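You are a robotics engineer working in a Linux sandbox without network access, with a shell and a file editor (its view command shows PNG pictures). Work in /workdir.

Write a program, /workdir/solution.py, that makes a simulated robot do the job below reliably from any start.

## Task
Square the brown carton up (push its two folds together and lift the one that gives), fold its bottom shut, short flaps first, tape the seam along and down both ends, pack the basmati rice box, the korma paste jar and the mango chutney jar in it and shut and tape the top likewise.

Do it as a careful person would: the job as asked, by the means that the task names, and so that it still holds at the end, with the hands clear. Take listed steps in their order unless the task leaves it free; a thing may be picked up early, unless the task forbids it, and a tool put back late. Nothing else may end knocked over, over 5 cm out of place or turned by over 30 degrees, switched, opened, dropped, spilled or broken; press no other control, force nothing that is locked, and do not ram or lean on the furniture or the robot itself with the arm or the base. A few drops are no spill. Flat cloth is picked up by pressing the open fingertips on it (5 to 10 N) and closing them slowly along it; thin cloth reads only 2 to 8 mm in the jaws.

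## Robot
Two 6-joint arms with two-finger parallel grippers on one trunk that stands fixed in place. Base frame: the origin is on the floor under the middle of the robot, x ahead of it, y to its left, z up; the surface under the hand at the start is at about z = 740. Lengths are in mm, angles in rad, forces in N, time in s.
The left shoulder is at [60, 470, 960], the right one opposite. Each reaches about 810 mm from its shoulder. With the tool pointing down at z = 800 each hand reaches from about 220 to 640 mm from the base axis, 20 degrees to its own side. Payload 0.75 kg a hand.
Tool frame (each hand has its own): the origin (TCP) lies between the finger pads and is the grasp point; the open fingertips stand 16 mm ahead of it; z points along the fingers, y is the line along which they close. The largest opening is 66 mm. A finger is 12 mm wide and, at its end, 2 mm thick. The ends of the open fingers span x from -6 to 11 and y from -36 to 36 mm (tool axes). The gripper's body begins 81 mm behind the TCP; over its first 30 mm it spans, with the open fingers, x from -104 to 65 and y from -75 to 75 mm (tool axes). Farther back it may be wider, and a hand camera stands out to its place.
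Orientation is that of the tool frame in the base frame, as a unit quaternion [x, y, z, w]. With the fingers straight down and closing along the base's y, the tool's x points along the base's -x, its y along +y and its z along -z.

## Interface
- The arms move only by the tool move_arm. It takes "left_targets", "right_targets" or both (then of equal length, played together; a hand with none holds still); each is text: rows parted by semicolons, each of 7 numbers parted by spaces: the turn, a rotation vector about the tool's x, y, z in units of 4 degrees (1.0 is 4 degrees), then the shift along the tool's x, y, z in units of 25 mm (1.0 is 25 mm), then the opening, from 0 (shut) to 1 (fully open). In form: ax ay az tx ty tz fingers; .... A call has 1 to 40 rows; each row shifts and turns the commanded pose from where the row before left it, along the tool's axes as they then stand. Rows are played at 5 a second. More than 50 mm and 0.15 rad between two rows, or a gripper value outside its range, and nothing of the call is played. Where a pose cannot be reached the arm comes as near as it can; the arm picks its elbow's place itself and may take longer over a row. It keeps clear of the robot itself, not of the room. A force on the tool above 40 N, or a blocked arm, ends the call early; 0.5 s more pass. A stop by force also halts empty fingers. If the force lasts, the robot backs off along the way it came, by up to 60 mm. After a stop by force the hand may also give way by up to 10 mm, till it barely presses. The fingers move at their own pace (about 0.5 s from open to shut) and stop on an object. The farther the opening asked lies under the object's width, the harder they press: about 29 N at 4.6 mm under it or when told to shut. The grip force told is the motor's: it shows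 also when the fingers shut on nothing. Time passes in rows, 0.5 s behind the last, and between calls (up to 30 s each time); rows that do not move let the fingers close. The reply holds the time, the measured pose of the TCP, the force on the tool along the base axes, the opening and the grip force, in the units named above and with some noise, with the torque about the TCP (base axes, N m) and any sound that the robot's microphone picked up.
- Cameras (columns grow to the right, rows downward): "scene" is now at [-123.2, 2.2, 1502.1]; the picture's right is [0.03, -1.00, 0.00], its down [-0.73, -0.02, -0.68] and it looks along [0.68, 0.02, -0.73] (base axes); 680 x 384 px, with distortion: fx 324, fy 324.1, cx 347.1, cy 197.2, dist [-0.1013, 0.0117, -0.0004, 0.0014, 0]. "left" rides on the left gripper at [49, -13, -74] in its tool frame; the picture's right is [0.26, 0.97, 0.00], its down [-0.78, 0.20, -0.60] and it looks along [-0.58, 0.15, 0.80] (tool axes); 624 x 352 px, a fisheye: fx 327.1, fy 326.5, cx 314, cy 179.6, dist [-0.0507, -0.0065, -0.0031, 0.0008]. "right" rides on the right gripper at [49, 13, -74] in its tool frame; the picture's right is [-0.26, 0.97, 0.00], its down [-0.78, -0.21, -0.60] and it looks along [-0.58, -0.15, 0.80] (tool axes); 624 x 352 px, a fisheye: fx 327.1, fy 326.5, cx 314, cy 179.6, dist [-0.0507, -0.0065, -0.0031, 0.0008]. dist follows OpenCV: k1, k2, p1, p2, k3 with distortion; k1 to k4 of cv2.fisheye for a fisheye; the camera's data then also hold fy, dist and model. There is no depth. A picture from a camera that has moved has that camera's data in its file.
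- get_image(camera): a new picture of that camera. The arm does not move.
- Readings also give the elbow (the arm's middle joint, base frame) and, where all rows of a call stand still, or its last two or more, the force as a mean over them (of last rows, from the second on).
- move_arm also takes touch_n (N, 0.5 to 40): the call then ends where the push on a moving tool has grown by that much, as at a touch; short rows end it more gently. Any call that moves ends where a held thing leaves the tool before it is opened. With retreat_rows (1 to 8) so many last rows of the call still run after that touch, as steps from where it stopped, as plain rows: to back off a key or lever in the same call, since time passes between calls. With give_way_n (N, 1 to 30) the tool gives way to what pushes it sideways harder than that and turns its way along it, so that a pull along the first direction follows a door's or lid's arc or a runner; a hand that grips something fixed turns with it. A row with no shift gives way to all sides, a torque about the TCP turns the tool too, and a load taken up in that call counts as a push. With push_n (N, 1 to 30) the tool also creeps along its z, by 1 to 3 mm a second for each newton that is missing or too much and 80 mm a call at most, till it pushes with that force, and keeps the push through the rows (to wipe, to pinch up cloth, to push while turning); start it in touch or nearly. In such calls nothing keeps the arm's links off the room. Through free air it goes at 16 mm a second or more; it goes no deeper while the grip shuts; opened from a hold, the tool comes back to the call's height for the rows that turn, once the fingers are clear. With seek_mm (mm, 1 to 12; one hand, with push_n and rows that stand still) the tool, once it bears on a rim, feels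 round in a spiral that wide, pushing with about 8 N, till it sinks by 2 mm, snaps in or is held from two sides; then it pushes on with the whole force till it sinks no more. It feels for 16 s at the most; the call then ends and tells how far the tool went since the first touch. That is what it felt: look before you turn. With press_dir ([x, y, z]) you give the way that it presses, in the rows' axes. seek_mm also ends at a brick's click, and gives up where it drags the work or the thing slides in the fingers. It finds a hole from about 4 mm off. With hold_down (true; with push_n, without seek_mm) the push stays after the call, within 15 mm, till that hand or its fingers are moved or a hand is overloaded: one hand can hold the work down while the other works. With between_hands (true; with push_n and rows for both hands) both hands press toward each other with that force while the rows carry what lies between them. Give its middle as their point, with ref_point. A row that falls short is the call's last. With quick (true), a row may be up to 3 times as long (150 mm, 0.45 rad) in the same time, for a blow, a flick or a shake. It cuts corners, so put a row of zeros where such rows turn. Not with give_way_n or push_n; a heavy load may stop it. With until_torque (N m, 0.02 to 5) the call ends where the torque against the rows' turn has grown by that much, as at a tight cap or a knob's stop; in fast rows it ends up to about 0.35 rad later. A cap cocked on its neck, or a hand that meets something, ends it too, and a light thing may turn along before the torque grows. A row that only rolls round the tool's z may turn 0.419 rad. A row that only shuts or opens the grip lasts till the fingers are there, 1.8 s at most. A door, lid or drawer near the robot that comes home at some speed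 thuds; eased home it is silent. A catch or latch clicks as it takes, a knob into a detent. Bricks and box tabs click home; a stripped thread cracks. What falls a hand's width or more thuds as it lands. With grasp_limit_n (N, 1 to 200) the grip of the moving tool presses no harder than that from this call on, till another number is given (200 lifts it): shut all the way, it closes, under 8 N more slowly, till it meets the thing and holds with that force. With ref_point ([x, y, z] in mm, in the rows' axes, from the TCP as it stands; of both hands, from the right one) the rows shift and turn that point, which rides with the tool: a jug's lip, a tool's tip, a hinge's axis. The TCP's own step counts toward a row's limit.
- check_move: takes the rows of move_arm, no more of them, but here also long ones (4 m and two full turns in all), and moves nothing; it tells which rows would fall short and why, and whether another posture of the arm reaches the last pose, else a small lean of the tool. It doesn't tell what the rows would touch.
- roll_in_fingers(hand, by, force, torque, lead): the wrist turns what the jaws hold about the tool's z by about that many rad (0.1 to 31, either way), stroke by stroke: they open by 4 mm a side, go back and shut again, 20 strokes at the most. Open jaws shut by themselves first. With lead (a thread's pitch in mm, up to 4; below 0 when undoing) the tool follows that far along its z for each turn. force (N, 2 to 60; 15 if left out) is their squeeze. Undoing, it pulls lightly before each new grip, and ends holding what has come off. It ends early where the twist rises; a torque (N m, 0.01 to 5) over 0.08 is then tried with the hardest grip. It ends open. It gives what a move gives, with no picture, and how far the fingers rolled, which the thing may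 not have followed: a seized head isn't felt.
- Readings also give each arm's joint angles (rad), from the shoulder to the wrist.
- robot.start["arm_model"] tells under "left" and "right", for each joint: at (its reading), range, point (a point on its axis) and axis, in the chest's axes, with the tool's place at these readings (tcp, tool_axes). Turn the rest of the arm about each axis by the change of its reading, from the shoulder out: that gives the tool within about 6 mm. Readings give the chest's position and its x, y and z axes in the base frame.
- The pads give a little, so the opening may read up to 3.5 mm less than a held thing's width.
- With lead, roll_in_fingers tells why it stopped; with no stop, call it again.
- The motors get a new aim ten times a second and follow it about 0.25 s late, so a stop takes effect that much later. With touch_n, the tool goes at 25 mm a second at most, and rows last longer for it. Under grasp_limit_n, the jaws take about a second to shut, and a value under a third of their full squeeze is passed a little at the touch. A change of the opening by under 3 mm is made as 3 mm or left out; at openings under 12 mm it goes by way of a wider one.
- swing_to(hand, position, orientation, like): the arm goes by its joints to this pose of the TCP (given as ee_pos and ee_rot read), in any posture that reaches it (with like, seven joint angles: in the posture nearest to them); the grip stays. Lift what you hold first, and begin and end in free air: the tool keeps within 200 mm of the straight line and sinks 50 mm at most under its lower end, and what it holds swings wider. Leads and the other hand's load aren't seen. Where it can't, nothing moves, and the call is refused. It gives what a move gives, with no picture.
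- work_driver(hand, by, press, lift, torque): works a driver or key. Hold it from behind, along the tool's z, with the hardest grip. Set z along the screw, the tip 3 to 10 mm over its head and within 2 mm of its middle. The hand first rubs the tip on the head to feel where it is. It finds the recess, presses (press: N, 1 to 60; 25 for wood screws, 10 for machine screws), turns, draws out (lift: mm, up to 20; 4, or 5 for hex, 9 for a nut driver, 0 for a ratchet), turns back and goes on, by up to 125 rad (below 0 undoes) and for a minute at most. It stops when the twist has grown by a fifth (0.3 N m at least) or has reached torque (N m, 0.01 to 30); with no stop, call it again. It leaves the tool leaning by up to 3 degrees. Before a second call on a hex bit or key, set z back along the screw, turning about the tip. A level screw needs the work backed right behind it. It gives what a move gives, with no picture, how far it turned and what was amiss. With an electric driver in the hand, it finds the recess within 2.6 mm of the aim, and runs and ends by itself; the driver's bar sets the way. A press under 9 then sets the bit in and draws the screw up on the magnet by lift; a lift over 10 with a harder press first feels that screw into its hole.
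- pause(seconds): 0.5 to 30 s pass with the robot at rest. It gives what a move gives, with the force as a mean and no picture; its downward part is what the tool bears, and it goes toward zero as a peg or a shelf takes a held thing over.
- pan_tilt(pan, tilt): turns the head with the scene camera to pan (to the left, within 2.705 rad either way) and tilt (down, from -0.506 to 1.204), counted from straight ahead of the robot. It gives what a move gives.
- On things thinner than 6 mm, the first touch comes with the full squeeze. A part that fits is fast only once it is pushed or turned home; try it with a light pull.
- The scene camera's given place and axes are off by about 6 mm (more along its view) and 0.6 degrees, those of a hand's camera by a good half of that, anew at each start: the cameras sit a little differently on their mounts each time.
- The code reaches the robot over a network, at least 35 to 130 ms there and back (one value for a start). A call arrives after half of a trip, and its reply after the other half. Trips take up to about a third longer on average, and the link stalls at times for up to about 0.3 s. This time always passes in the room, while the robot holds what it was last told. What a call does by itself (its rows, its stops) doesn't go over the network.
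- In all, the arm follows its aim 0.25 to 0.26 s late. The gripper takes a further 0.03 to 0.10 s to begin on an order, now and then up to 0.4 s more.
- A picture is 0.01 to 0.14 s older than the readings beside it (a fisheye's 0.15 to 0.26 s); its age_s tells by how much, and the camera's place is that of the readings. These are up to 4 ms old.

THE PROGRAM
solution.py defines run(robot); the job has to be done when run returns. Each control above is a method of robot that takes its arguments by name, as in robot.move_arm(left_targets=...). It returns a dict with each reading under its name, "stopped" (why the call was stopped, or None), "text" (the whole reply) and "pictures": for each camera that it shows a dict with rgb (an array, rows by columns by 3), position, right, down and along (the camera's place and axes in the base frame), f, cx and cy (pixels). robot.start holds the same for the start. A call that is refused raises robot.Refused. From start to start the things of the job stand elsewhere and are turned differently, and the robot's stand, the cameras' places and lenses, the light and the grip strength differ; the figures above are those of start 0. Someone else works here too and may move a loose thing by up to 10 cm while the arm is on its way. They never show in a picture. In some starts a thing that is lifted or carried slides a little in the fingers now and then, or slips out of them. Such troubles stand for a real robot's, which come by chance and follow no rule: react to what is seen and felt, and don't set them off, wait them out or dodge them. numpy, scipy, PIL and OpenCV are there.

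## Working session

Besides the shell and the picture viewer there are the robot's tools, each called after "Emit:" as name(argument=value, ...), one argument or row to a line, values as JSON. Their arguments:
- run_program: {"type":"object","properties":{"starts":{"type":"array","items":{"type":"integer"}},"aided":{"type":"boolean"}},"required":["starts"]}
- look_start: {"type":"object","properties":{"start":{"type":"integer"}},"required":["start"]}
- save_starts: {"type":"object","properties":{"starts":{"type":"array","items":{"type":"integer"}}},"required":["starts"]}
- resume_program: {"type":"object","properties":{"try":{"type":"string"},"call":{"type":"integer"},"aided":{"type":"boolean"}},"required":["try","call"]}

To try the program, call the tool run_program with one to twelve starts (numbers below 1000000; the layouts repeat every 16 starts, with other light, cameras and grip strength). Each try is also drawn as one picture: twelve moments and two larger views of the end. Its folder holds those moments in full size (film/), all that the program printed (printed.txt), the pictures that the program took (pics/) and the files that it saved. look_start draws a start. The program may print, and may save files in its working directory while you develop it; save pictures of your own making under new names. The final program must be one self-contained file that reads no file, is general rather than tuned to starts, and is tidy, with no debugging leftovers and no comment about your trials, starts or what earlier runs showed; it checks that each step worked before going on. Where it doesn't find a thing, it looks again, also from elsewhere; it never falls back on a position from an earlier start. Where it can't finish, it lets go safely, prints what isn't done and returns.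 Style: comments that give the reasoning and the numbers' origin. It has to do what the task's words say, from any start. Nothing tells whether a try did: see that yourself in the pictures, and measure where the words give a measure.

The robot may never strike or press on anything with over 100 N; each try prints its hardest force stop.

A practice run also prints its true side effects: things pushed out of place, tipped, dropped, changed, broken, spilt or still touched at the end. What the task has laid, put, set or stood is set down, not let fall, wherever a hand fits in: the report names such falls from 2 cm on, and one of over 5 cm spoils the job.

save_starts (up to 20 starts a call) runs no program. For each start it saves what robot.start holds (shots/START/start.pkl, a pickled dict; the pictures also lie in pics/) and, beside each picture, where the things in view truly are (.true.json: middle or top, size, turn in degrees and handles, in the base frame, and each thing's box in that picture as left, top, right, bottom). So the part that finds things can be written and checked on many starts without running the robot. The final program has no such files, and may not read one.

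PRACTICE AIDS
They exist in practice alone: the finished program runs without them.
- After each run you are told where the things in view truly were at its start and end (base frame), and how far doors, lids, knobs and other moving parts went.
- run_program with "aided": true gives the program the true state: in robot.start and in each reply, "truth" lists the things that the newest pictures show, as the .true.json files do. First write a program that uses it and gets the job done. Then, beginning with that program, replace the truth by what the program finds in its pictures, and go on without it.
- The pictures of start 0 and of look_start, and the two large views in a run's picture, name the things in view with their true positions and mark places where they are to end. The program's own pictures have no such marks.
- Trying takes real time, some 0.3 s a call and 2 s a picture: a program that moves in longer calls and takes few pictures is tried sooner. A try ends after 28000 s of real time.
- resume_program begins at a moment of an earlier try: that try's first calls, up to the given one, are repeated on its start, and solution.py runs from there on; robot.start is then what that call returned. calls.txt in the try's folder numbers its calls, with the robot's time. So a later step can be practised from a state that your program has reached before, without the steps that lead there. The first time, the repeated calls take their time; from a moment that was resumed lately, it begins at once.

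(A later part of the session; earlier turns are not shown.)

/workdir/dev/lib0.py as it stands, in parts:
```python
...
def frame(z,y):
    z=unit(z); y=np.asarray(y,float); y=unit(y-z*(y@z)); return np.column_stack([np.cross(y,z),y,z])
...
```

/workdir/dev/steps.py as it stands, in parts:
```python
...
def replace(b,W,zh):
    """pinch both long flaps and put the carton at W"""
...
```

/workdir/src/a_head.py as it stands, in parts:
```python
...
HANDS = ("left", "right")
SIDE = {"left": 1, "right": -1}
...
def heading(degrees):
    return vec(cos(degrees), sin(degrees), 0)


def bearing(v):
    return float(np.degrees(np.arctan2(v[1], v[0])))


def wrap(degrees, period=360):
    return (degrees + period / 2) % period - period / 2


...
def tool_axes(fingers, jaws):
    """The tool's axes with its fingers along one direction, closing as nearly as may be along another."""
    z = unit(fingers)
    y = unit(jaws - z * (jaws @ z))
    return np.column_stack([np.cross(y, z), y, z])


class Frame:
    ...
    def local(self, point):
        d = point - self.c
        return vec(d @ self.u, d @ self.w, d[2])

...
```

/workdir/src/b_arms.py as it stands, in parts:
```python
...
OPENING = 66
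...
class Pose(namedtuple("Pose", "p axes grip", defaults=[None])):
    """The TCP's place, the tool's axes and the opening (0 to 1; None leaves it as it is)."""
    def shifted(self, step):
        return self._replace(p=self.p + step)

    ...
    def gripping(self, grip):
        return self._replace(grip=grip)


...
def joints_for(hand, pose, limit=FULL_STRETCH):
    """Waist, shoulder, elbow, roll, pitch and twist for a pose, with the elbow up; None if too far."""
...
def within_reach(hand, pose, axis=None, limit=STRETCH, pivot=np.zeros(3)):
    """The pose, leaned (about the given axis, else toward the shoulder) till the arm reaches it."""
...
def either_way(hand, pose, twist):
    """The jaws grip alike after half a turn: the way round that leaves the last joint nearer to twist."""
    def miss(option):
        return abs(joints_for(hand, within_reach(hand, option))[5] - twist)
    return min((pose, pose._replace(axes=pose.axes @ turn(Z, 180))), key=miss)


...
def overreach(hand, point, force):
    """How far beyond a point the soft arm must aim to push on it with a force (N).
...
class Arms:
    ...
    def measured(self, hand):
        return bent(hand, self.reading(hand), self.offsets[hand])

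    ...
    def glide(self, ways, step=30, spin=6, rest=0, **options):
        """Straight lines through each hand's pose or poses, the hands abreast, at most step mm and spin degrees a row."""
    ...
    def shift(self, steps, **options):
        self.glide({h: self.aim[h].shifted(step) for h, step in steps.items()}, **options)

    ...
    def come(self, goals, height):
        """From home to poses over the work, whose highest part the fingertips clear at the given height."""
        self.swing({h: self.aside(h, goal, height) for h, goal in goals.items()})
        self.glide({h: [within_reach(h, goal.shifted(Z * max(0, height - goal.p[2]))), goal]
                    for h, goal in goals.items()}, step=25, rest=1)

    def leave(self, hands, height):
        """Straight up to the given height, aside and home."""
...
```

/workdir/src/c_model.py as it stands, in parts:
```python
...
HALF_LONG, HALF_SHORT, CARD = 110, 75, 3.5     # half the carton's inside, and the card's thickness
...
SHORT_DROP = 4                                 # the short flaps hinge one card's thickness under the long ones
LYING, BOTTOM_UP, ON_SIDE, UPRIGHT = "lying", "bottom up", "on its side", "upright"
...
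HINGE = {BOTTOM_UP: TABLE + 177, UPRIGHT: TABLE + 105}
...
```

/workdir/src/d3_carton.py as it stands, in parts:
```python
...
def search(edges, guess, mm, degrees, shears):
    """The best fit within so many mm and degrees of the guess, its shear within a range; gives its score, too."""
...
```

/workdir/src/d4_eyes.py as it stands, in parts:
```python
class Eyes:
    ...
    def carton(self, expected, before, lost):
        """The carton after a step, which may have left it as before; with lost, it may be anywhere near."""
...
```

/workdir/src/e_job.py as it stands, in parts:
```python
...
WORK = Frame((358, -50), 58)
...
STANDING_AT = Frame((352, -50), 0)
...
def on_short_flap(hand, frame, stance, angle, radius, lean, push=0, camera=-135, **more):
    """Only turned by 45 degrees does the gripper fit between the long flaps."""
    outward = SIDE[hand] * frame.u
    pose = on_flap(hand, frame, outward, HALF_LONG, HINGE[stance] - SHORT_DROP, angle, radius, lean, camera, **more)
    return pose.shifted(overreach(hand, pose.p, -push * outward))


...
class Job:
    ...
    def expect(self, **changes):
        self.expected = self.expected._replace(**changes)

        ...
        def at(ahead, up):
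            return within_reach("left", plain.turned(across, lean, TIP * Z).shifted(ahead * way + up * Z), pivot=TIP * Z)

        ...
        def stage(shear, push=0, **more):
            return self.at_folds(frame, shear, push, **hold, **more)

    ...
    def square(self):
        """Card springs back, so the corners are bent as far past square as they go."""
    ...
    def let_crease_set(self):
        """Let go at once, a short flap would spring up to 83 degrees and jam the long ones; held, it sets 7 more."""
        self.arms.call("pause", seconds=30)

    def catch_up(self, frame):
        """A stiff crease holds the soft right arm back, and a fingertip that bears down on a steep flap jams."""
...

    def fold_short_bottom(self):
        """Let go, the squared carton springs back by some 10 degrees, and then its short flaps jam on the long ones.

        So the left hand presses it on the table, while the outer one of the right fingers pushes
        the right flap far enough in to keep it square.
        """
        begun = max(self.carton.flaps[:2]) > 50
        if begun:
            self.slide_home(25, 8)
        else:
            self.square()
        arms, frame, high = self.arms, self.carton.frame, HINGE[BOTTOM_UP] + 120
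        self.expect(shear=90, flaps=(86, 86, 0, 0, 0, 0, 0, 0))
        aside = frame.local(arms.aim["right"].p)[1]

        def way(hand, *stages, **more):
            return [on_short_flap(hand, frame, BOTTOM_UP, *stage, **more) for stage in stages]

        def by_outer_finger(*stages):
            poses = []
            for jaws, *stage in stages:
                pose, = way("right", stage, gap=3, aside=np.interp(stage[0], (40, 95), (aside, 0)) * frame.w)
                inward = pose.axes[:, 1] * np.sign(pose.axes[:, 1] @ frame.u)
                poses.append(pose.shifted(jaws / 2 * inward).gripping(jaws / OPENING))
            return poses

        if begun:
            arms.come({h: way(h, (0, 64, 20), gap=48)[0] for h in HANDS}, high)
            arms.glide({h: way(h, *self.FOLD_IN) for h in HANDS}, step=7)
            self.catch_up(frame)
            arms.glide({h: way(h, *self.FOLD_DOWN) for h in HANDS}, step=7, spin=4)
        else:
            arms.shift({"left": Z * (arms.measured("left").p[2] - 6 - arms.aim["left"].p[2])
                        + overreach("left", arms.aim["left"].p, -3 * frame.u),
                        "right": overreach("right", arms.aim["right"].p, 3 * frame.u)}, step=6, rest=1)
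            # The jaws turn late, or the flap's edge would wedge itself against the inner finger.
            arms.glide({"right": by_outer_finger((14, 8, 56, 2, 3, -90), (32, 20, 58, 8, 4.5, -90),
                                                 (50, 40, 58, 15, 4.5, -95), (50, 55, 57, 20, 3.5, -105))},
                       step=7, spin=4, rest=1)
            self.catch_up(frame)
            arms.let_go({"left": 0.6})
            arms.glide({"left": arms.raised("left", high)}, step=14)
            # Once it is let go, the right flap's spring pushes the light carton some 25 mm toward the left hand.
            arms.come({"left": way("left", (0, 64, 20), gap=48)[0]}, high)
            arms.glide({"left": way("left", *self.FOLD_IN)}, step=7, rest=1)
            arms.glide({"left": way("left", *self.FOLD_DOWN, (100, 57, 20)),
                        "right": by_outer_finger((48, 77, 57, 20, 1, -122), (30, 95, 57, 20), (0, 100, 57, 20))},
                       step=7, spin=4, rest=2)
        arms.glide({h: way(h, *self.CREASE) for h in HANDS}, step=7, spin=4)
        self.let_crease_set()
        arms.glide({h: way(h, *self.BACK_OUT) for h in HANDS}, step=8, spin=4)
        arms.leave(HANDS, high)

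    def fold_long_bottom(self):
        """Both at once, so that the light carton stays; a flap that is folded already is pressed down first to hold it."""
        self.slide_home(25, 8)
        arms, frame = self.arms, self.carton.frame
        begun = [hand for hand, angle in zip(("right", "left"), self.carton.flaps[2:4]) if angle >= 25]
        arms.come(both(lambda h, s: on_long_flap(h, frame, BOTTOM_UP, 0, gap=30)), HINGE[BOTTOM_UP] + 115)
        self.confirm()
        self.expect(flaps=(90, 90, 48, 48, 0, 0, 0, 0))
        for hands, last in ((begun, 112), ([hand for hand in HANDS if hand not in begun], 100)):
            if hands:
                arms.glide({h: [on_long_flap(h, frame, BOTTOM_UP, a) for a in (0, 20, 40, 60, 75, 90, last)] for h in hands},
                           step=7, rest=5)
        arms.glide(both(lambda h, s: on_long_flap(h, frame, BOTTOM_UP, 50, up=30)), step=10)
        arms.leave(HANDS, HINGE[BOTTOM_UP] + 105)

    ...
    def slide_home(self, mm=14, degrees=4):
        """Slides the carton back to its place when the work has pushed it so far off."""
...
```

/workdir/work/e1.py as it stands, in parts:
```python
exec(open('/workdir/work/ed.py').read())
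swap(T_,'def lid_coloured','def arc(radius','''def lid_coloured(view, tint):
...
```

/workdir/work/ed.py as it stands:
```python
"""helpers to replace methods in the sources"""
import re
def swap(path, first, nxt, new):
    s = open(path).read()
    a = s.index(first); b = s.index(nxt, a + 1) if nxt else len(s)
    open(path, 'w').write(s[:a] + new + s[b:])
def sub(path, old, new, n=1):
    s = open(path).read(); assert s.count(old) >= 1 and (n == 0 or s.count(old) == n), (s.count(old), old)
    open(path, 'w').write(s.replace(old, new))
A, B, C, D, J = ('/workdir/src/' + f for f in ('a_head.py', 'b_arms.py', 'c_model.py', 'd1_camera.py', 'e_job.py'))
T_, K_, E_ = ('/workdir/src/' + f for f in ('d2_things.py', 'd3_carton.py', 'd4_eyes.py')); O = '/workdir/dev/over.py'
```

```bash
cd /workdir && sed -n '1800,1812p' solution.py | cut -c1-130; W=170 ./sl 73 10 10 148 | tail -24; W=170 ./sl 77 6 6 148 | tail -24
```

```text
            self.catch_up(frame)
            arms.let_go({"left": 0.6})
            arms.glide({"left": arms.raised("left", high)}, step=14)
            # Once it is let go, the right flap's spring pushes the light carton some 25 mm toward the left hand.
            arms.come({"left": way("left", (0, 64, 20), gap=48)[0]}, high)
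            arms.glide({"left": way("left", *self.FOLD_IN)}, step=7, rest=1)
            arms.glide({"left": way("left", *self.FOLD_DOWN, (100, 57, 20)),
                        "right": by_outer_finger((48, 77, 57, 20, 1, -122), (30, 95, 57, 20), (0, 100, 57, 20))},
                       step=7, spin=4, rest=2)
        arms.glide({h: way(h, *self.CREASE) for h in HANDS}, step=7, spin=4)
        self.let_crease_set()
        arms.glide({h: way(h, *self.BACK_OUT) for h in HANDS}, step=8, spin=4)
        arms.leave(HANDS, high)
 [191] l [351 61 977] e[-1 1 -6] F[1 -1 2] w2.5 | r [356 -160 979] e[0 -1 -4] F[1 2 4] w2.5 | (349,-46) 2 lw=41
 [192] l [349 60 977] e[-3 0 -6] F[-5 6 2] w3.5 | r [355 -162 979] e[3 -2 -4] F[0 -2 2] w3.8 | (349,-50) 2 lbf=2 lw=135
 [193] l [311 52 977] e[9 5 -6] F[8 -8 11] w2.5 | r [408 -149 979] e[0 -3 -4] F[-7 -8 0] w2.5 | (357,-48) 26 btf=-2 ftf=2 lw=120
 [194] l [267 12 977] e[2 4 -6] F[-6 14 0] w2.5 | r [452 -113 979] e[1 -4 -4] F[-12 -11 0] w2.5 | (357,-50) 57 lw=91
 [195] carton_by_hands 0.6s: bottom up [356.8 -51.2] psi 56.5 sh 88 flaps [0 0 0 0 0 0 0 0] | err [-0.9 -1.5] -0.3 true sh 91 [1 0 0 -1 0 0 -1 1] tilt 0
 [196] l [268 10 977] e[-2 0 6] F[-1 -2 17] w2.8 | r [452 -112 979] e[9 -13 -4] F[-7 -11 2] w2.5 | (357,-50) 57 lbf=3 lw=91
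 [197] r [411 -77 966] e[19 -16 -6] F[-6 -12 0] w51.5 | (351,-50) 58 t2 btf=-2 ftf=2 lbf=9 rbf=56
 [198] l [261 8 968] e[-2 1 -3] F[0 -2 5] w39.8 | (335,-41) 58 ftf=2 lbf=5 lw=88 rbf=45
 [199] l [262 9 1028] e[-1 2 -9] F[-7 14 -5] w39.5 | (318,-31) 59 lw=84 rbf=34
 [200] l [185 143 1030] e[3 1 -7] F[4 -9 3] | (318,-31) 59 lw=84 rbf=34
 [201] l [222 35 1001] e[2 -4 9] F[2 -7 16] | (315,-29) 59 t1 lbf=9 lw=84 rbf=30
 [202] l [303 -7 958] e[-3 3 -9] F[-6 11 -2] | (320,-29) 58 lbf=19 lw=84 rbf=32
 >>[203] stopped in row 12 (right hand): the force on the tool passed its limit at 40 N (the readings are from after the stop); the commanded pose is now the measured one
 [203] l [309 -20 932] e[1 -1 8] F[-4 8 -3] | r [398 -59 959] e[-8 24 38] F[-6 -8 0] w49.5 | (316,-10) 51 lbf=26 lw=82 rbf=27
fold_short_bottom: stopped in row 12 (right hand): the force on the tool passed its limit at 40 N (the readings are from after the stop); the commanded pose is now the me
!! [203] stopped in row 12 (right hand): the force on the tool passed its limit at 40 N (the readings are from after the stop); the commanded pose is now the measured one
 [205] l [309 -20 1032] e[0 0 -8] F[0 -2 -3] | (316,-10) 51 lbf=20 lw=82 rbf=25
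 [206] r [397 -58 961] e[-2 2 3] F[4 4 3] w63.5 | (316,-2) 47 lbf=20 lw=82 rbf=20
 [207] r [396 -57 1030] e[-2 3 -10] F[1 2 -5] w63.5 | (316,-2) 47 lbf=20 lw=82 rbf=20
 [208] l [303 469 1057] e[-7 489 17] F[7 0 3] | 
 [209] r [301 -469 1056] e[-97 -409 16] F[8 1 3] w63.5 | 
-- @209
 carton score 664.24
 [210] carton 8.1s: bottom up [318.5 -4. ] psi 47.0 sh 81 flaps [20 20 0 0 0 0 0 0] | err [-3.4 0.6] -0.3 true sh 82 [20 20 -2 -1 0 0 0 0] tilt 0
 [123] l [347 60 967] e[-1 0 -16] F[6 -8 3] w51.6 | r [351 -161 980] e[0 -1 -3] F[0 1 3] w52.5 | (345,-48) 1 lw=43
 [124] l [348 60 967] e[0 0 -16] F[0 -1 0] w2.6 | r [351 -162 979] e[0 -2 -4] F[-3 -2 2] w2.6 | (344,-48) 1 lw=42
 [125] l [338 53 968] e[-14 -7 -15] F[-4 1 1] w2.9 | r [354 -164 979] e[2 -4 -4] F[-1 -4 -1] w2.9 | (342,-56) 4 lbf=2 lw=135
 [126] l [301 46 966] e[0 0 -17] F[8 -13 4] w2.3 | r [404 -148 979] e[-4 -2 -4] F[-9 -7 0] w2.6 | (349,-52) 27 lbf=2 lw=118
 [127] l [264 11 972] e[-1 3 -11] F[-4 12 -3] w2.3 | r [450 -110 979] e[-1 -2 -4] F[-11 -11 0] w2.6 | (352,-50) 56 t1 btf=3 ftf=-2 lw=91
 [128] carton_by_hands 0.6s: bottom up [353. -51.2] psi 56.2 sh 89 flaps [0 0 0 0 0 0 0 0] | err [-2. -0.8] -0.1 true sh 91 [0 1 0 0 0 0 -2 3] tilt 1
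 [129] l [261 7 966] e[-10 -3 1] F[-1 -2 18] w2.6 | r [449 -107 979] e[5 -8 -4] F[-10 -14 0] w2.6 | (350,-51) 58 btf=2 lbf=3
 [130] r [408 -76 966] e[18 -17 -5] F[-2 -10 1] w50.5 | (345,-53) 58 t2 ftf=2 lbf=6 rbf=52
 [131] l [250 5 956] e[-5 0 -10] F[2 -3 4] w40.0 | (326,-43) 59 ftf=2 lbf=2 lw=87 rbf=41
 [132] l [250 3 1018] e[-5 -1 -19] F[-4 9 -5] w39.7 | (313,-37) 61 lw=86 rbf=30
 [133] l [179 142 1026] e[0 -1 -11] F[2 -9 2] | (313,-37) 61 lw=86 rbf=30
 [134] l [214 39 986] e[-3 0 -6] F[0 -1 5] | (313,-37) 61 lw=86 rbf=30
 [135] l [282 -13 956] e[-20 -3 -11] F[-10 14 4] | (336,-59) 61 bbf=-3 fbf=-8 lbf=59 lw=83 rbf=44
 >>[136] stopped in row 12 (right hand): the arm was blocked (hand on something outside); the commanded pose is now the measured one
 [136] l [291 -23 944] e[-13 -4 20] F[-2 5 1] | r [411 -81 959] e[10 3 38] F[-4 -4 4] w35.7 | (340,-68) 59 bbf=-5 btf=-5 fbf=-11 ftf=6 lbf=73 lw=85 rbf=60
fold_short_bottom: stopped in row 12 (right hand): the arm was blocked (hand on something outside); the commanded pose is now the measured one
!! [136] stopped in row 12 (right hand): the arm was blocked (hand on something outside); the commanded pose is now the measured one :: play:290 < glide:304 < fold_short_
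 [138] l [288 -25 1027] e[-3 -1 -13] F[0 -3 -5] | (347,-75) 60 bbf=-2 fbf=-6 lbf=37 lw=86 rbf=64
 [139] r [413 -82 1025] e[2 -1 -15] F[-1 2 -4] | (330,-65) 62 fbf=-6 lbf=37 lw=86 rbf=34
 [140] l [302 470 1057] e[10 493 17] F[7 -1 2] | 
 [141] r [301 -468 1057] e[-110 -387 17] F[7 1 4] | 
-- @141
 carton score 592.32
 [142] carton 7.6s: bottom up [333.2 -68. ] psi 61.6 sh 90 flaps [76 36 0 0 0 0 0 0] | err [-4.8 -1.2] -0.5 true sh 86 [37 34 -6 -2 0 0 2 -1] tilt 0
```

```bash
cd /workdir && W=170 ./sl 76 7 9 148 | grep -v "score" | cut -c1-170 | head -90
```

```text
== 7 fold_short_bottom @133 t=241 real 284
 [135] l [285 148 1022] e[-2 3 -6] F[-6 7 -3] w52.1 | r [273 -249 1024] e[-3 -3 -4] F[-6 -5 -3] w51.6 | (348,-57) 1 lw=39
 [136] l [349 54 1020] e[-1 0 -8] F[-11 14 -6] w52.1 | r [350 -169 1021] e[-2 -3 -7] F[-8 -8 -5] w51.6 | (348,-57) 1 lw=39
 [137] carton_by_hands 0.8s: bottom up [350.8 -55.9] psi 0.9 sh 39 flaps [0 0 0 0 0 0 0 0] | err [1.1 2.5] 0.1 true sh 39 [0 0 0 0 0 0 1 0] tilt 0
 [138] l [349 54 971] e[0 0 -12] F[8 -11 4] w52.1 | r [352 -166 981] e[0 -1 -2] F[3 0 4] w51.6 | (348,-57) 1 lw=39
 [139] l [350 54 969] e[1 0 -14] F[8 -11 2] w2.5 | r [352 -166 981] e[0 0 -2] F[-1 -1 3] w2.5 | (346,-57) 2 lw=38
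 [140] l [346 57 968] e[-6 -3 -15] F[6 -10 4] w3.1 | r [357 -165 980] e[5 -5 -3] F[4 2 6] w3.1 | (348,-59) 3 ftf=-2 lbf=2 lw=135
 [141] l [301 46 970] e[-1 0 -13] F[8 -13 4] w2.5 | r [405 -150 980] e[-4 -4 -3] F[-11 -10 3] w2.6 | (345,-59) 28 t3 btf=16 ltf=-5 lw=118
 [142] l [265 11 976] e[0 3 -7] F[-5 13 -4] w2.5 | r [450 -112 981] e[-1 -3 -2] F[-14 -12 3] w2.5 | (349,-62) 57 t5 btf=16 lw=91
 [143] carton_by_hands 0.6s: bottom up [364.8 -52.8] psi 59.8 sh 84 flaps [0 0 0 0 0 0 0 0] | err [-8.2 16.2] 3.1 true sh 91 [-1 1 0 0 -2 0 -2 16] tilt 5 EYE-OFF
 [144] l [262 13 970] e[3 -1 -13] F[9 -17 6] w2.6 | r [447 -111 981] e[4 -3 -2] F[12 11 12] w2.6 | (348,-61) 56 t4 btf=17 lw=93
 [145] carton_by_hands 0.5s: bottom up [356.8 -57.1] psi 57.6 sh 90 flaps [0 0 0 0 0 0 0 0] | err [-4.9 8. ] 1.2 true sh 93 [0 0 0 0 -2 0 -2 17] tilt 4
 [146] l [260 18 970] e[-1 -3 -13] F[8 -18 4] w2.6 | r [445 -105 980] e[1 -4 -3] F[-6 -7 5] w2.5 | (347,-55) 57 t4 btf=17 lw=94
 [147] carton_by_hands 0.6s: bottom up [353.6 -47.5] psi 60.5 sh 86 flaps [0 0 0 0 0 0 0 0] | err [-1.5 9.9] 3.6 true sh 94 [0 0 0 0 -1 0 -2 17] tilt 4
 [148] l [267 22 970] e[-1 1 -13] F[-1 2 -4] w2.6 | r [447 -107 980] e[1 0 -3] F[5 3 8] w2.5 | (351,-53) 55 t4 btf=16 lw=98
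 [149] carton_by_hands 0.5s: bottom up [357.4 -49.4] psi 55.1 sh 96 flaps [0 0 0 0 0 0 0 0] | err [-2.6 6.7] 0.5 true sh 98 [0 0 0 0 -1 0 -2 16] tilt 4
 [150] l [266 19 967] e[-6 -4 3] F[1 -7 17] w2.6 | r [446 -109 979] e[8 -10 -4] F[-9 -14 -1] w2.6 | (352,-54) 55 t2 btf=18 lw=99
 [151] r [410 -76 970] e[18 -16 -1] F[6 -3 7] w50.8 | (350,-52) 56 t2 btf=18 fbf=-4 lbf=3 lw=97 rbf=44
 [152] l [261 17 959] e[-1 0 -5] F[-3 3 2] w40.0 | (332,-45) 57 btf=9 lbf=4 lw=85 rbf=38
 [153] l [261 19 1028] e[-2 1 -9] F[-8 15 -6] w39.6 | (317,-34) 57 btf=8 lw=82 rbf=23
 [154] l [186 146 1029] e[2 -1 -8] F[2 -9 3] | (317,-34) 57 btf=8 lw=82 rbf=23
 [155] l [225 41 1001] e[2 -4 9] F[2 -5 16] | (316,-34) 57 btf=8 lbf=6 lw=82 rbf=23
 [156] l [304 -4 958] e[-3 4 -9] F[-6 11 -1] | (316,-32) 56 btf=8 lbf=20 lw=84 rbf=21
 [157] l [307 -20 928] e[-3 -4 4] F[4 -5 14] | r [422 -92 932] e[17 -9 11] F[14 2 20] w17.7 | (324,-33) 56 btf=10 fbf=-4 lbf=23 lw=74 rbf=-17
 >>[158] stopped in row 13 (left hand): the force on the tool passed its limit at 40 N (the readings are from after the stop); the commanded pose is now the measured one
 [158] l [297 7 914] e[35 -7 31] F[-7 13 -1] | r [423 -81 915] e[-32 38 33] F[1 2 2] w7.4 | (327,-20) 53 t1 btf=18 fbf=-4 ftf=-3 lbf=20 lw=72 rbf=-4 rtf=-3
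fold_short_bottom: stopped in row 13 (left hand): the force on the tool passed its limit at 40 N (the readings are from after the stop); the commanded pose is now the mea
!! [158] stopped in row 13 (left hand): the force on the tool passed its limit at 40 N (the readings are from after the stop); the commanded pose is now the measured one 
 [160] l [299 7 1031] e[2 0 -9] F[-3 6 -6] | (352,11) 33 t3 btf=15 fbf=-3 lbf=20 lw=75 rbf=-2
 [161] r [421 -79 915] e[0 0 0] F[2 2 3] w21.2 | (351,10) 33 t2 btf=15 fbf=-3 lbf=20 lw=76 rbf=-2
 [162] r [423 -79 1029] e[2 0 -11] F[1 1 -5] w21.2 | (341,1) 37 btf=8 fbf=-2 lbf=20 lw=76 rbf=-2
 [163] l [301 469 1057] e[5 463 17] F[8 0 4] | 
 [164] r [301 -469 1057] e[-120 -390 17] F[7 0 5] w21.2 | 
-- @164
 [165] carton 8.1s: bottom up [340.1 3.7] psi 37.8 sh 75 flaps [20 0 0 0 0 0 0 0] | err [2.9 0.5] 0.5 true sh 76 [20 -2 -2 -1 0 -1 0 8] tilt 0
== 8 fold_short_bottom @164 t=309 real 371
 [166] l [227 169 1023] e[-2 4 -5] F[-4 7 -2] w66.0 | r [330 -167 1021] e[-4 -2 -7] F[-7 -8 -4] w66.0 | (341,1) 37 fbf=-2 lbf=20 lw=76 rbf=-2
 [167] l [281 71 1018] e[-1 3 -6] F[-6 10 -4] w66.0 | r [405 -84 1021] e[-3 -1 -7] F[-11 -13 -6] w66.0 | (341,1) 37 btf=8 fbf=-2 lbf=20 lw=76 rbf=-2
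 [168] carton_by_hands 0.9s: bottom up [339.5 3.7] psi 38.0 sh 75 flaps [20 0 0 0 0 0 0 0] | err [2.8 0.2] 0.9 true sh 76 [20 -2 -2 -1 0 -1 0 8] tilt 0
 [169] l [281 69 975] e[-1 1 -3] F[0 -2 3] w66.0 | r [407 -84 978] e[-1 -1 -5] F[-3 -2 1] w66.0 | (341,1) 37 btf=8 fbf=-2 lbf=20 lw=76 rbf=-2
 [170] l [272 90 970] e[-1 0 -13] F[7 -12 2] w66.0 | r [407 -84 978] e[-1 -1 -5] F[-2 -3 1] w66.0 | (341,1) 37 btf=8 fbf=-2 lbf=20 lw=76 rbf=-2
 [171] l [272 91 970] e[-1 0 -13] F[4 -8 0] w2.7 | r [408 -85 978] e[0 -2 -5] F[1 1 3] w2.5 | (337,1) 35 btf=8 lbf=5 lw=78
 [172] l [338 51 975] e[-14 -9 -8] F[0 -5 3] w3.2 | r [354 -161 978] e[2 -1 -5] F[5 4 3] w3.5 | (343,-57) 2 t2 btf=6 ltf=-2 lw=135 rbf=2
 [173] l [302 45 971] e[0 -1 -12] F[7 -11 2] w2.5 | r [403 -145 978] e[-6 1 -5] F[-9 -7 0] w2.5 | (349,-53) 25 btf=7 lbf=2 lw=120
 [174] l [265 10 976] e[0 2 -7] F[-6 14 -3] w2.5 | r [450 -112 978] e[-2 -3 -5] F[-14 -12 0] w2.5 | (354,-54) 53 t1 btf=9 lw=94
 [175] carton_by_hands 0.5s: bottom up [354.2 -50. ] psi 52.2 sh 92 flaps [0 0 0 0 0 0 0 0] | err [2.1 3.4] -1.2 true sh 94 [0 1 -1 -1 -2 -1 -2 9] tilt 1
 [176] l [263 2 975] e[0 3 -8] F[-5 13 -5] w2.5 | r [458 -102 977] e[-2 -3 -6] F[-10 -9 1] w2.5 | (358,-54) 59 t1 btf=10 lw=92
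 [177] carton_by_hands 0.6s: bottom up [361.7 -51.2] psi 58.2 sh 89 flaps [0 0 0 0 0 0 0 0] | err [-2.3 4.3] -0.7 true sh 92 [0 1 -1 -1 -2 -1 -2 10] tilt 1
 [178] l [262 -2 971] e[-7 -2 1] F[1 -6 13] w2.9 | r [457 -100 978] e[5 -10 -5] F[0 -4 4] w2.6 | (357,-54) 60 btf=10 lbf=5 lw=92
 [179] r [416 -71 965] e[16 -17 -7] F[-7 -12 -1] w50.4 | (351,-56) 60 t2 btf=8 lbf=9 lw=92 rbf=53
 [180] l [256 -3 965] e[-2 0 -4] F[1 -4 5] w39.6 | (329,-43) 61 btf=8 lbf=18 lw=89 rbf=39
 [181] l [257 -4 1015] e[-1 0 -22] F[0 -2 -4] w39.4 | (328,-43) 61 btf=8 lbf=15 lw=89 rbf=39
 [182] l [185 138 1030] e[0 0 -7] F[2 -9 3] | (328,-43) 61 btf=8 lbf=15 lw=88 rbf=39
 [183] l [222 35 990] e[-1 0 -2] F[0 -2 4] | (329,-43) 61 btf=8 lbf=15 lw=88 rbf=39
 [184] l [306 -8 960] e[-3 4 -7] F[-4 10 -1] | (318,-37) 61 btf=8 lbf=25 lw=83 rbf=28
 [185] l [310 -23 924] e[-2 -2 0] F[2 -7 10] | r [429 -90 936] e[17 -8 15] F[1 -6 16] w20.3 | (322,-40) 59 btf=8 fbf=-4 ftf=2 lbf=27 lw=77 rbf=-17
 >>[186] stopped in row 13 (left hand): the force on the tool passed its limit at 40 N (the readings are from after the stop); the commanded pose is now the measured one
 [186] l [297 7 914] e[35 1 31] F[-6 11 -2] | r [428 -78 915] e[-34 38 32] F[2 2 3] w7.0 | (326,-22) 53 t1 btf=18 fbf=-4 ftf=-2 lbf=22 lw=75 rbf=-3 rtf=-2
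fold_short_bottom: stopped in row 13 (left hand): the force on the tool passed its limit at 40 N (the readings are from after the stop); the commanded pose is now the mea
!! [186] stopped in row 13 (left hand): the force on the tool passed its limit at 40 N (the readings are from after the stop); the commanded pose is now the measured one 
 [188] l [299 7 1038] e[2 0 -2] F[-7 13 -6] | (350,9) 34 t2 btf=15 fbf=-3 lbf=22 lw=77 rbf=-3
 [189] r [427 -77 915] e[0 0 1] F[2 3 3] w20.7 | (350,9) 34 t2 btf=14 fbf=-2 lbf=22 lw=77 rbf=-3
 [190] r [427 -78 1026] e[0 -1 -14] F[2 1 -5] w20.7 | (344,3) 36 btf=8 fbf=-2 lbf=22 lw=78 rbf=-3
 [191] l [301 469 1057] e[4 462 17] F[8 0 5] | 
 [192] r [302 -469 1057] e[-125 -392 17] F[7 0 3] w20.7 | 
-- @192
 [193] carton 8.2s: bottom up [344.5 4.9] psi 36.5 sh 77 flaps [20 0 0 0 0 0 0 0] | err [1.6 1.8] 0.5 true sh 78 [22 -3 -2 -1 -1 -1 -1 8] tilt 0
== 9 fold_short_bottom @192 t=380 real 448
 [194] l [231 172 1023] e[-3 5 -5] F[-4 7 -2] w66.0 | r [334 -169 1020] e[-2 -4 -8] F[-6 -7 -4] w65.8 | (344,3) 36 fbf=-2 lbf=22 lw=78 rbf=-3
 [195] l [286 74 1017] e[-3 2 -7] F[-7 10 -3] w66.0 | r [409 -85 1018] e[-1 -2 -10] F[-11 -13 -6] w65.8 | (344,3) 36 btf=8 fbf=-2 lbf=22 lw=78 rbf=-3
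 [196] carton_by_hands 0.9s: bottom up [342. 5.5] psi 36.9 sh 77 flaps [20 0 0 0 0 0 0 0] | err [3.2 -0.1] 1.1 true sh 78 [22 -3 -2 -1 -1 -1 -1 8] tilt 0
 [197] l [287 71 976] e[-1 0 -3] F[1 -1 4] w66.0 | r [410 -84 977] e[0 0 -6] F[-4 -4 -1] w65.8 | (344,3) 36 btf=8 fbf=-2 lbf=22 lw=78 rbf=-3
 [198] l [278 92 969] e[-1 -2 -14] F[8 -12 1] w66.0 | r [410 -84 977] e[0 0 -6] F[-4 -4 0] w65.8 | (344,3) 36 btf=8 fbf=-2 lbf=22 lw=78 rbf=-3
 [199] l [278 93 971] e[-1 -1 -12] F[4 -7 2] w2.9 | r [410 -84 977] e[0 0 -6] F[2 3 5] w2.5 | (342,3) 35 btf=7 lbf=6 lw=78
 [200] l [339 54 974] e[-13 -6 -9] F[-2 -3 1] w3.2 | r [355 -161 977] e[3 -1 -6] F[5 6 3] w3.2 | (344,-55) 3 t1 btf=6 lbf=2 ltf=-2 lw=135
 [201] l [305 47 971] e[4 1 -12] F[8 -13 4] w2.5 | r [404 -146 977] e[-4 0 -6] F[-11 -8 0] w2.5 | (353,-52) 25 btf=6 ftf=2 lbf=2 lw=120
 [202] l [266 12 975] e[1 3 -8] F[-5 14 -5] w2.5 | r [450 -111 977] e[-2 -2 -6] F[-13 -12 0] w2.5 | (355,-52) 54 t1 btf=8 lw=93
 [203] carton_by_hands 0.5s: bottom up [359.2 -48.8] psi 53.4 sh 92 flaps [0 0 0 0 0 0 0 0] | err [-1.4 4.6] -0.9 true sh 93 [1 0 -1 -1 -2 -1 -1 8] tilt 1
 [204] l [259 3 975] e[0 4 -8] F[-4 10 -3] w2.5 | r [452 -104 977] e[-2 -3 -6] F[-10 -9 0] w2.5 | (354,-53) 59 t1 btf=8 lw=91
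 [205] carton_by_hands 0.6s: bottom up [355.4 -50.6] psi 58.7 sh 90 flaps [0 0 0 0 0 0 0 0] | err [-0.3 3. ] -0.2 true sh 91 [1 0 -1 -1 -2 -1 -2 8] tilt 1
 [206] l [259 0 971] e[-6 -2 2] F[1 -5 14] w3.0 | r [452 -102 977] e[6 -9 -6] F[-2 -5 3] w2.5 | (353,-54) 60 btf=8 lbf=5 lw=91
 [207] r [407 -71 967] e[15 -15 -5] F[0 -7 2] w50.3 | (346,-55) 60 t2 btf=6 lbf=10 lw=91 rbf=55
 [208] l [252 -2 967] e[0 0 -2] F[0 -2 5] w39.6 | (325,-41) 60 btf=7 lbf=18 lw=88 rbf=40
 [209] l [253 -1 1026] e[0 1 -11] F[-4 11 -5] w39.5 | (325,-41) 60 btf=7 lbf=18 lw=88 rbf=40
 [210] l [180 137 1028] e[1 -1 -9] F[2 -9 3] | (325,-41) 60 btf=7 lbf=18 lw=88 rbf=40
 [211] l [215 36 989] e[-1 1 -3] F[0 0 4] | (325,-41) 60 btf=7 lbf=18 lw=88 rbf=40
 [212] l [292 -11 959] e[-12 1 -8] F[-7 12 0] | (326,-43) 60 btf=7 lbf=68 lw=87 rbf=40
 >>[213] stopped in row 12 (right hand): the force on the tool passed its limit at 40 N (the readings are from after the stop); the commanded pose is now the measured one
 [213] l [311 -20 935] e[5 0 11] F[-2 7 -1] | r [397 -57 960] e[-9 24 39] F[-4 -5 0] w50.7 | (322,-30) 55 btf=6 fbf=-2 lbf=65 lw=86 rbf=44
fold_short_bottom: stopped in row 12 (right hand): the force on the tool passed its limit at 40 N (the readings are from after the stop); the commanded pose is now the me
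```

```bash
cd /workdir && cat > work/k1.py <<'E'
import glob
for f in sorted(glob.glob('/workdir/src/*.py')): exec(compile(open(f).read(),f,'exec'))
np.set_printoptions(precision=0,suppress=True,linewidth=200)
hinge=HINGE[BOTTOM_UP]-SHORT_DROP
def plain(frame, shear, s):
    jaws = heading(frame.psi + shear)
    return Pose(frame.at(s * HALF_LONG, 0, hinge + 70), tool_axes(-Z, jaws))
for h,s in SIDE.items():
    spin=plain(STANDING_AT,42,s).axes.T@either_way(h,plain(STANDING_AT,42,s),60).axes
    for fr,sh in ((STANDING_AT,42),(STANDING_AT,146),(WORK,90)):
        p,a,_=plain(fr,sh,s); P=within_reach(h,Pose(p,a@spin),a[:,1]); print(h,sh,joints_for(h,P),'camera',round(wrap(bearing(P.axes[:,0])-bearing(s*fr.u))))
    for cam in (-135,135,90,-90,45,-45):
        print('  cam',cam,*[joints_for(h,on_short_flap(h,WORK,BOTTOM_UP,*st,camera=cam)) for st in ((20,58,8),(55,57,20),(95,57,20),(165,46,0))])
E
python3 work/k1.py; cat > work/sf.py <<'E'
import re,sys,glob
for d in sorted(sum((glob.glob(f'/workdir/runs/{r}_*') for r in sys.argv[1:]),[])):
    t=open(d+'/log.txt').read(); m=re.search(r'== \d+ fold_short_bottom.*?(?=\n== )',t,re.S)
    if not m: continue
    L=m.group(0).split('carton_by_hands')[-1].split('\n')[1:]
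    out=[]
    for l in L[:9]:
        if '|' not in l or 'carton' in l: continue
        g=lambda k,df:(re.search(k+r'=(-?\d+)',l) or [0,df])[1]
        c=re.search(r'\((\d+),(-?\d+)\)',l); u=round((int(c[1])-358)*-.848+(int(c[2])+50)*.53) if c else '?'
        out.append(f"{u}:{g('lbf',0)}/{g('rbf',0)}/{g('lw',90)}")
    print(d.split('/')[-1].replace('_start','s'),' '.join(out[1:4]+out[6:]),'FAIL'*('!!' in m.group(0)))
E
python3 work/sf.py 131 136 148
```

```text
left 42 [-55.  30.  61.   0.  89.  -7.] camera 42
left 146 [ -55.   30.   61.    0.   89. -111.] camera 146
left 90 [ -66.   31.   60.    0.   89. -124.] camera 90
  cam -135 [-67.  28.  65.   5.  81.  99.] [-68.  26.  74.  13.  64.  95.] [-67.  30.  75.  13.  60.  95.] [-65.  37.  67.   0.  75. 102.]
  cam 135 [ -67.   28.   65.    5.   81. -171.] [ -68.   26.   74.   13.   64. -175.] [ -67.   30.   75.   13.   60. -175.] [ -65.   37.   67.    0.   75. -168.]
  cam 90 [ -67.   28.   65.    5.   81. -126.] [ -68.   26.   74.   13.   64. -130.] [ -67.   30.   75.   13.   60. -130.] [ -65.   37.   67.    0.   75. -123.]
  cam -90 [-67.  28.  65.   5.  81.  54.] [-68.  26.  74.  13.  64.  50.] [-67.  30.  75.  13.  60.  50.] [-65.  37.  67.   0.  75.  57.]
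  cam 45 [-67.  28.  65.   5.  81. -81.] [-68.  26.  74.  13.  64. -85.] [-67.  30.  75.  13.  60. -85.] [-65.  37.  67.   0.  75. -78.]
  cam -45 [-67.  28.  65.   5.  81.   9.] [-68.  26.  74.  13.  64.   5.] [-67.  30.  75.  13.  60.   5.] [-65.  37.  67.   0.  75.  12.]
right 42 [47. 14. 86.  0. 80. 95.] camera -138
right 146 [47. 14. 86.  0. 80. -9.] camera -34
right 90 [ 43.  38.  48.   0.  93. -15.] camera -90
  cam -135 [41. 37. 50.  8. 93. 29.] [40. 40. 50. 19. 96. 28.] [41. 40. 56. 19. 90. 27.] [45. 39. 64.  0. 77. 32.]
  cam 135 [ 41.  37.  50.   8.  93. 119.] [ 40.  40.  50.  19.  96. 118.] [ 41.  40.  56.  19.  90. 117.] [ 45.  39.  64.   0.  77. 122.]
  cam 90 [ 41.  37.  50.   8.  93. 164.] [ 40.  40.  50.  19.  96. 163.] [ 41.  40.  56.  19.  90. 162.] [ 45.  39.  64.   0.  77. 167.]
  cam -90 [ 41.  37.  50.   8.  93. -16.] [ 40.  40.  50.  19.  96. -17.] [ 41.  40.  56.  19.  90. -18.] [ 45.  39.  64.   0.  77. -13.]
  cam 45 [  41.   37.   50.    8.   93. -151.] [  40.   40.   50.   19.   96. -152.] [  41.   40.   56.   19.   90. -153.] [  45.   39.   64.    0.   77. -148.]
  cam -45 [ 41.  37.  50.   8.  93. -61.] [ 40.  40.  50.  19.  96. -62.] [ 41.  40.  56.  19.  90. -63.] [ 45.  39.  64.   0.  77. -58.]
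131s43 6:6/32/86 23:6/32/80 28:0/30/79 15:60/32/82 13:70/30/83 FAIL
131s47 10:3/53/88 26:0/52/86 26:0/52/86 16:60/53/86 15:98/114/89 20:150/150/91 
131s48 9:3/53/89 27:2/48/86 27:0/48/86 20:59/49/85 19:96/113/89 21:149/150/92 
131s49 4:2/59/90 11:0/58/87 11:0/58/87 8:55/59/86 6:96/111/88 16:150/149/90 
131s51 3:3/59/89 17:0/55/86 17:0/55/86 9:59/56/86 8:97/112/88 13:149/149/91 
131s52 1:2/56/90 11:0/56/86 11:0/56/86 6:58/56/86 5:97/114/88 11:149/149/91 
131s53 6:5/38/84 23:5/37/80 24:0/37/80 17:58/38/81 12:69/43/82 FAIL
131s54 10:5/43/85 27:4/42/82 29:0/42/83 19:61/43/84 13:97/106/88 19:150/149/88 
131s55 4:2/58/90 16:0/56/87 16:0/56/87 7:56/57/86 5:97/112/89 16:150/149/89 
131s56 -5:2/61/92 -3:0/61/88 -2:0/61/88 -7:52/62/86 -7:96/106/88 4:150/150/90 
136s43 7:7/54/91 27:4/44/88 37:0/37/85 9:57/44/83 3:99/110/88 12:150/132/86 
136s44 4:3/57/91 22:2/53/87 22:0/53/87 13:62/54/86 13:97/117/88 15:150/149/91 
136s50 4:3/47/89 23:2/39/85 28:0/35/84 14:61/39/84 8:95/110/88 11:150/142/86 
136s53 7:5/57/88 24:0/50/86 24:0/50/86 18:60/51/85 14:96/116/89 15:150/149/92 
136s57 4:5/59/89 20:2/55/87 20:0/55/87 13:61/55/86 12:97/116/88 12:150/150/91 
136s58 5:6/58/89 24:3/48/87 30:0/45/86 16:63/48/85 11:98/110/89 15:149/136/86 
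136s61 6:5/56/90 23:2/51/87 23:0/51/87 18:60/51/85 17:96/117/88 15:150/149/92 
136s62 6:8/56/90 25:4/45/87 36:0/41/85 18:62/45/85 13:97/109/89 15:150/133/86 
136s63 10:5/59/89 27:0/55/86 27:0/55/86 19:62/56/86 18:97/118/88 19:150/150/91 
136s64 13:6/55/90 33:4/44/86 45:0/33/85 21:60/44/84 17:96/110/89 19:150/137/86 
136s67 6:6/57/90 24:2/48/86 25:0/48/86 16:61/50/85 15:96/114/90 17:149/149/92 
136s68 2:4/51/91 22:3/43/87 26:0/39/85 13:62/43/85 8:97/111/88 10:149/137/86 
148s69 7:6/55/89 27:4/45/86 38:0/38/84 17:62/45/84 12:96/111/90 17:149/145/86 
148s71 7:2/56/90 21:0/56/87 21:0/56/87 13:59/56/86 11:97/114/89 18:150/149/90 
148s72 1:3/58/90 15:0/54/86 15:0/54/86 9:60/55/85 8:95/114/88 7:150/150/90 
148s73 6:9/56/90 24:5/45/88 44:0/34/84 43:19/32/84 57:26/27/82 FAIL
148s74 6:9/55/90 23:4/44/85 42:0/32/83 12:61/46/85 8:98/115/89 14:149/150/88 
148s75 2:6/54/92 21:4/46/89 27:0/41/87 13:61/45/84 6:96/108/88 12:149/130/87 
148s76 6:3/44/97 25:4/38/85 43:0/23/82 45:20/21/84 38:23/-17/74 FAIL
148s77 9:6/52/90 31:2/41/87 45:0/30/86 14:59/44/83 6:73/60/85 FAIL
148s78 7:6/56/90 26:3/47/87 32:0/43/85 18:61/47/84 12:96/110/89 17:149/138/86 
148s79 5:3/60/92 20:0/56/87 20:0/56/87 12:59/56/86 12:98/116/89 14:150/150/90 
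148s80 9:4/58/90 27:2/50/86 27:0/50/86 20:60/51/85 21:96/116/89 21:150/150/91 
```

```bash
cd /workdir && python3 - <<'E'
exec(open('/workdir/work/ed.py').read())
swap(J,'    def fold_short_bottom(','    def fold_long_bottom(','''    def fold_short_bottom(self):
        """Let go, the squared carton springs back by some 10 degrees, and then its short flaps jam on the long ones.

        So the left hand presses it on the table, while the outer one of the right fingers pushes the right
        flap far enough in to keep it square. Then the left hand does the same, with the right one as its stop.
        """
        begun = max(self.carton.flaps[:2]) > 50
        if begun:
            self.slide_home(25, 8)
        else:
            self.square()
        arms, frame, high = self.arms, self.carton.frame, HINGE[BOTTOM_UP] + 120
        self.expect(shear=90, flaps=(86, 86, 0, 0, 0, 0, 0, 0))
        aside = {h: frame.local(arms.aim[h].p)[1] for h in HANDS}

        def way(hand, *stages, turned=45, **more):
            return [on_short_flap(hand, frame, BOTTOM_UP, *stage, camera=90 * SIDE[hand] - turned, **more) for stage in stages]

        def by_outer_finger(hand, *stages):
            poses = []
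            for jaws, turned, *stage in stages:
                pose, = way(hand, stage, turned=turned, gap=3, aside=np.interp(stage[0], (40, 95), (aside[hand], 0)) * frame.w)
                inward = pose.axes[:, 1] * np.sign(pose.axes[:, 1] @ frame.u) * -SIDE[hand]
                poses.append(pose.shifted(jaws / 2 * inward).gripping(jaws / OPENING))
            return poses

        if begun:
            arms.come({h: way(h, (0, 64, 20), gap=48)[0] for h in HANDS}, high)
            arms.glide({h: way(h, *self.FOLD_IN) for h in HANDS}, step=7)
            self.catch_up(frame)
            arms.glide({h: way(h, *self.FOLD_DOWN) for h in HANDS}, step=7, spin=4)
        else:
            arms.shift({"left": Z * (arms.measured("left").p[2] - 6 - arms.aim["left"].p[2])
                        + overreach("left", arms.aim["left"].p, -3 * frame.u),
                        "right": overreach("right", arms.aim["right"].p, 3 * frame.u)}, step=6, rest=1)
            # The jaws turn late, or the flap's edge would wedge itself against the inner finger.
            stages = (14, 0, 8, 56, 2, 3), (32, 0, 20, 58, 8, 4.5), (50, 5, 40, 58, 15, 4.5), (50, 15, 55, 57, 20, 3.5)
            arms.glide({"right": by_outer_finger("right", *stages)}, step=7, spin=4, rest=1)
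            self.catch_up(frame)
            arms.glide({"left": by_outer_finger("left", *stages)}, step=7, spin=4, rest=1)
            arms.glide({h: by_outer_finger(h, (48, 32, 77, 57, 20, 1), (30, 45, 95, 57, 20), (0, 45, 100, 57, 20))
                        for h in HANDS}, step=7, spin=4, rest=2)
        arms.glide({h: way(h, *self.CREASE) for h in HANDS}, step=7, spin=4)
        self.let_crease_set()
        arms.glide({h: way(h, *self.BACK_OUT) for h in HANDS}, step=8, spin=4)
        arms.leave(HANDS, high)

''')
E
./bld stop=tape patience=2; W=170 ./sl 77 7 12 148 | grep "carton \|==\|!!\|carton_by" | grep -v score | cut -c1-190
```

```text
== 7 fold_short_bottom @141 t=263 real 318
 [145] carton_by_hands 0.3s: bottom up [333.2 -68. ] psi 61.8 sh 90 flaps [76 36 0 0 0 0 0 0] | err [-4.8 -1. ] -0.0 true sh 86 [37 34 -6 -2 0 0 2 -1] tilt 0
 [152] carton 0.7s: bottom up [380.1 -38.9] psi 68.6 sh 90 flaps [76 36 0 0 0 0 0 0] | err [-17.6 0.3] 0.7 true sh 79 [37 34 -6 -4 0 0 1 1] tilt 0 EYE-OFF
 [156] carton_by_hands 0.4s: bottom up [351.2 -41.4] psi 75.5 sh 90 flaps [76 36 0 0 0 0 0 0] | err [8.1 -12.7] 7.8 true sh 79 [37 34 -6 -4 0 0 1 1] tilt 0 EYE-OFF
fold_short_bottom: the carton has been moved
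!! [156] the carton has been moved :: confirm:1246 < take_by_the_ends:2096 < slide_home:2113 < fold_short_bottom:1769
 [162] carton 1.2s: bottom up [380.7 -38.9] psi 68.4 sh 90 flaps [76 44 0 0 0 0 0 0] | err [-18.2 0.5] 0.5 true sh 79 [37 34 -6 -4 0 0 1 1] tilt 0 EYE-OFF
== 8 fold_short_bottom @161 t=311 real 350
 [166] carton_by_hands 0.3s: bottom up [364.3 -43.9] psi 75.8 sh 90 flaps [76 44 0 0 0 0 0 0] | err [-5. -10.] 8.1 true sh 79 [37 34 -6 -4 0 0 1 1] tilt 0 EYE-OFF
fold_short_bottom: the carton has been moved
!! [166] the carton has been moved :: confirm:1246 < take_by_the_ends:2096 < slide_home:2113 < fold_short_bottom:1769
 [172] carton 1.4s: bottom up [380.7 -38.9] psi 68.6 sh 90 flaps [76 44 0 0 0 0 0 0] | err [-18.2 0.5] 0.7 true sh 79 [37 34 -6 -4 0 0 1 1] tilt 0 EYE-OFF
== 9 fold_short_bottom @171 t=330 real 363
 [176] carton_by_hands 0.4s: bottom up [356.2 -43.2] psi 76.2 sh 90 flaps [76 44 0 0 0 0 0 0] | err [2.8 -12.5] 8.5 true sh 79 [37 34 -6 -4 0 0 1 1] tilt 0 EYE-OFF
fold_short_bottom: the carton has been moved
!! [176] the carton has been moved :: confirm:1246 < take_by_the_ends:2096 < slide_home:2113 < fold_short_bottom:1769
 [182] carton 1.3s: bottom up [380.2 -39.2] psi 68.6 sh 90 flaps [76 44 0 0 0 0 0 0] | err [-17.8 0. ] 0.7 true sh 79 [37 34 -6 -4 0 0 1 1] tilt 0 EYE-OFF
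== 10 fold_short_bottom @181 t=350 real 376
 [186] carton_by_hands 0.4s: bottom up [379. -39.2] psi 68.4 sh 90 flaps [76 44 0 0 0 0 0 0] | err [-16.8 -0.2] 0.7 true sh 79 [37 34 -6 -4 0 0 1 1] tilt 0 EYE-OFF
 [193] carton 0.7s: bottom up [382.2 -40.4] psi 68.0 sh 90 flaps [76 44 0 0 0 0 0 0] | err [-21.1 2.4] 1.9 true sh 79 [37 33 -6 -4 0 0 1 1] tilt 0 EYE-OFF
 [197] carton_by_hands 0.4s: bottom up [353.4 -28.9] psi 68.0 sh 90 flaps [76 44 0 0 0 0 0 0] | err [9.7 1. ] 1.7 true sh 79 [37 33 -6 -4 0 0 1 1] tilt 0 EYE-OFF
fold_short_bottom: the carton has been moved
!! [197] the carton has been moved :: confirm:1246 < take_by_the_ends:2096 < slide_home:2113 < fold_short_bottom:1769
 [203] carton 1.7s: bottom up [363.9 -34.1] psi 66.6 sh 78 flaps [36 32 0 0 0 0 0 0] | err [-1.8 0.7] 0.6 true sh 79 [37 33 -6 -4 0 0 1 1] tilt 0
== 11 fold_short_bottom @202 t=392 real 405
 [206] carton_by_hands 0.9s: bottom up [364. -34.8] psi 66.4 sh 78 flaps [36 32 0 0 0 0 0 0] | err [-2.4 -0. ] 0.1 true sh 79 [37 33 -6 -4 0 0 1 1] tilt 0
 [213] carton_by_hands 0.5s: bottom up [361.1 -53.8] psi 54.2 sh 92 flaps [0 0 0 0 0 0 0 0] | err [-7.5 3.1] -0.9 true sh 93 [2 0 -6 -1 0 0 1 -1] tilt 1
 [215] carton_by_hands 0.6s: bottom up [357.5 -50.6] psi 58.0 sh 92 flaps [0 0 0 0 0 0 0 0] | err [-7. 1.8] -0.7 true sh 91 [2 0 -6 -1 0 0 1 -1] tilt 1
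!! [224] stopped in row 3 (right hand): the force on the tool passed its limit at 40 N (the readings are from after the stop); the commanded pose is now the measured one 
 [231] carton 8.4s: bottom up [359. 2.4] psi 37.1 sh 70 flaps [16 -4 0 0 0 0 0 0] | err [-2. 0.1] 1.2 true sh 71 [17 -4 -6 -1 0 0 0 0] tilt 0
== 12 fold_short_bottom @230 t=456 real 478
 [234] carton_by_hands 0.8s: bottom up [357.8 2.4] psi 37.3 sh 69 flaps [16 -4 0 0 0 0 0 0] | err [-1.4 -1. ] 1.5 true sh 71 [17 -4 -6 -1 0 0 0 0] tilt 0
 [241] carton_by_hands 0.6s: bottom up [356.8 -46.9] psi 52.4 sh 94 flaps [0 0 0 0 0 0 0 0] | err [-2.5 3. ] -0.4 true sh 95 [1 0 -6 -1 0 0 0 -1] tilt 1
 [243] carton_by_hands 0.6s: bottom up [354. -52.5] psi 60.2 sh 88 flaps [0 0 0 0 0 0 0 0] | err [-1. -1.1] 0.9 true sh 90 [1 1 -6 -1 0 0 -2 -1] tilt 1
 [245] carton_by_hands 0.5s: bottom up [357.4 -51.9] psi 58.2 sh 88 flaps [0 0 0 0 0 0 0 0] | err [-2.3 -0.2] -0.6 true sh 90 [2 0 -6 -1 0 0 -2 -1] tilt 0
!! END [253] GiveUp('patience') :: count:2292
```

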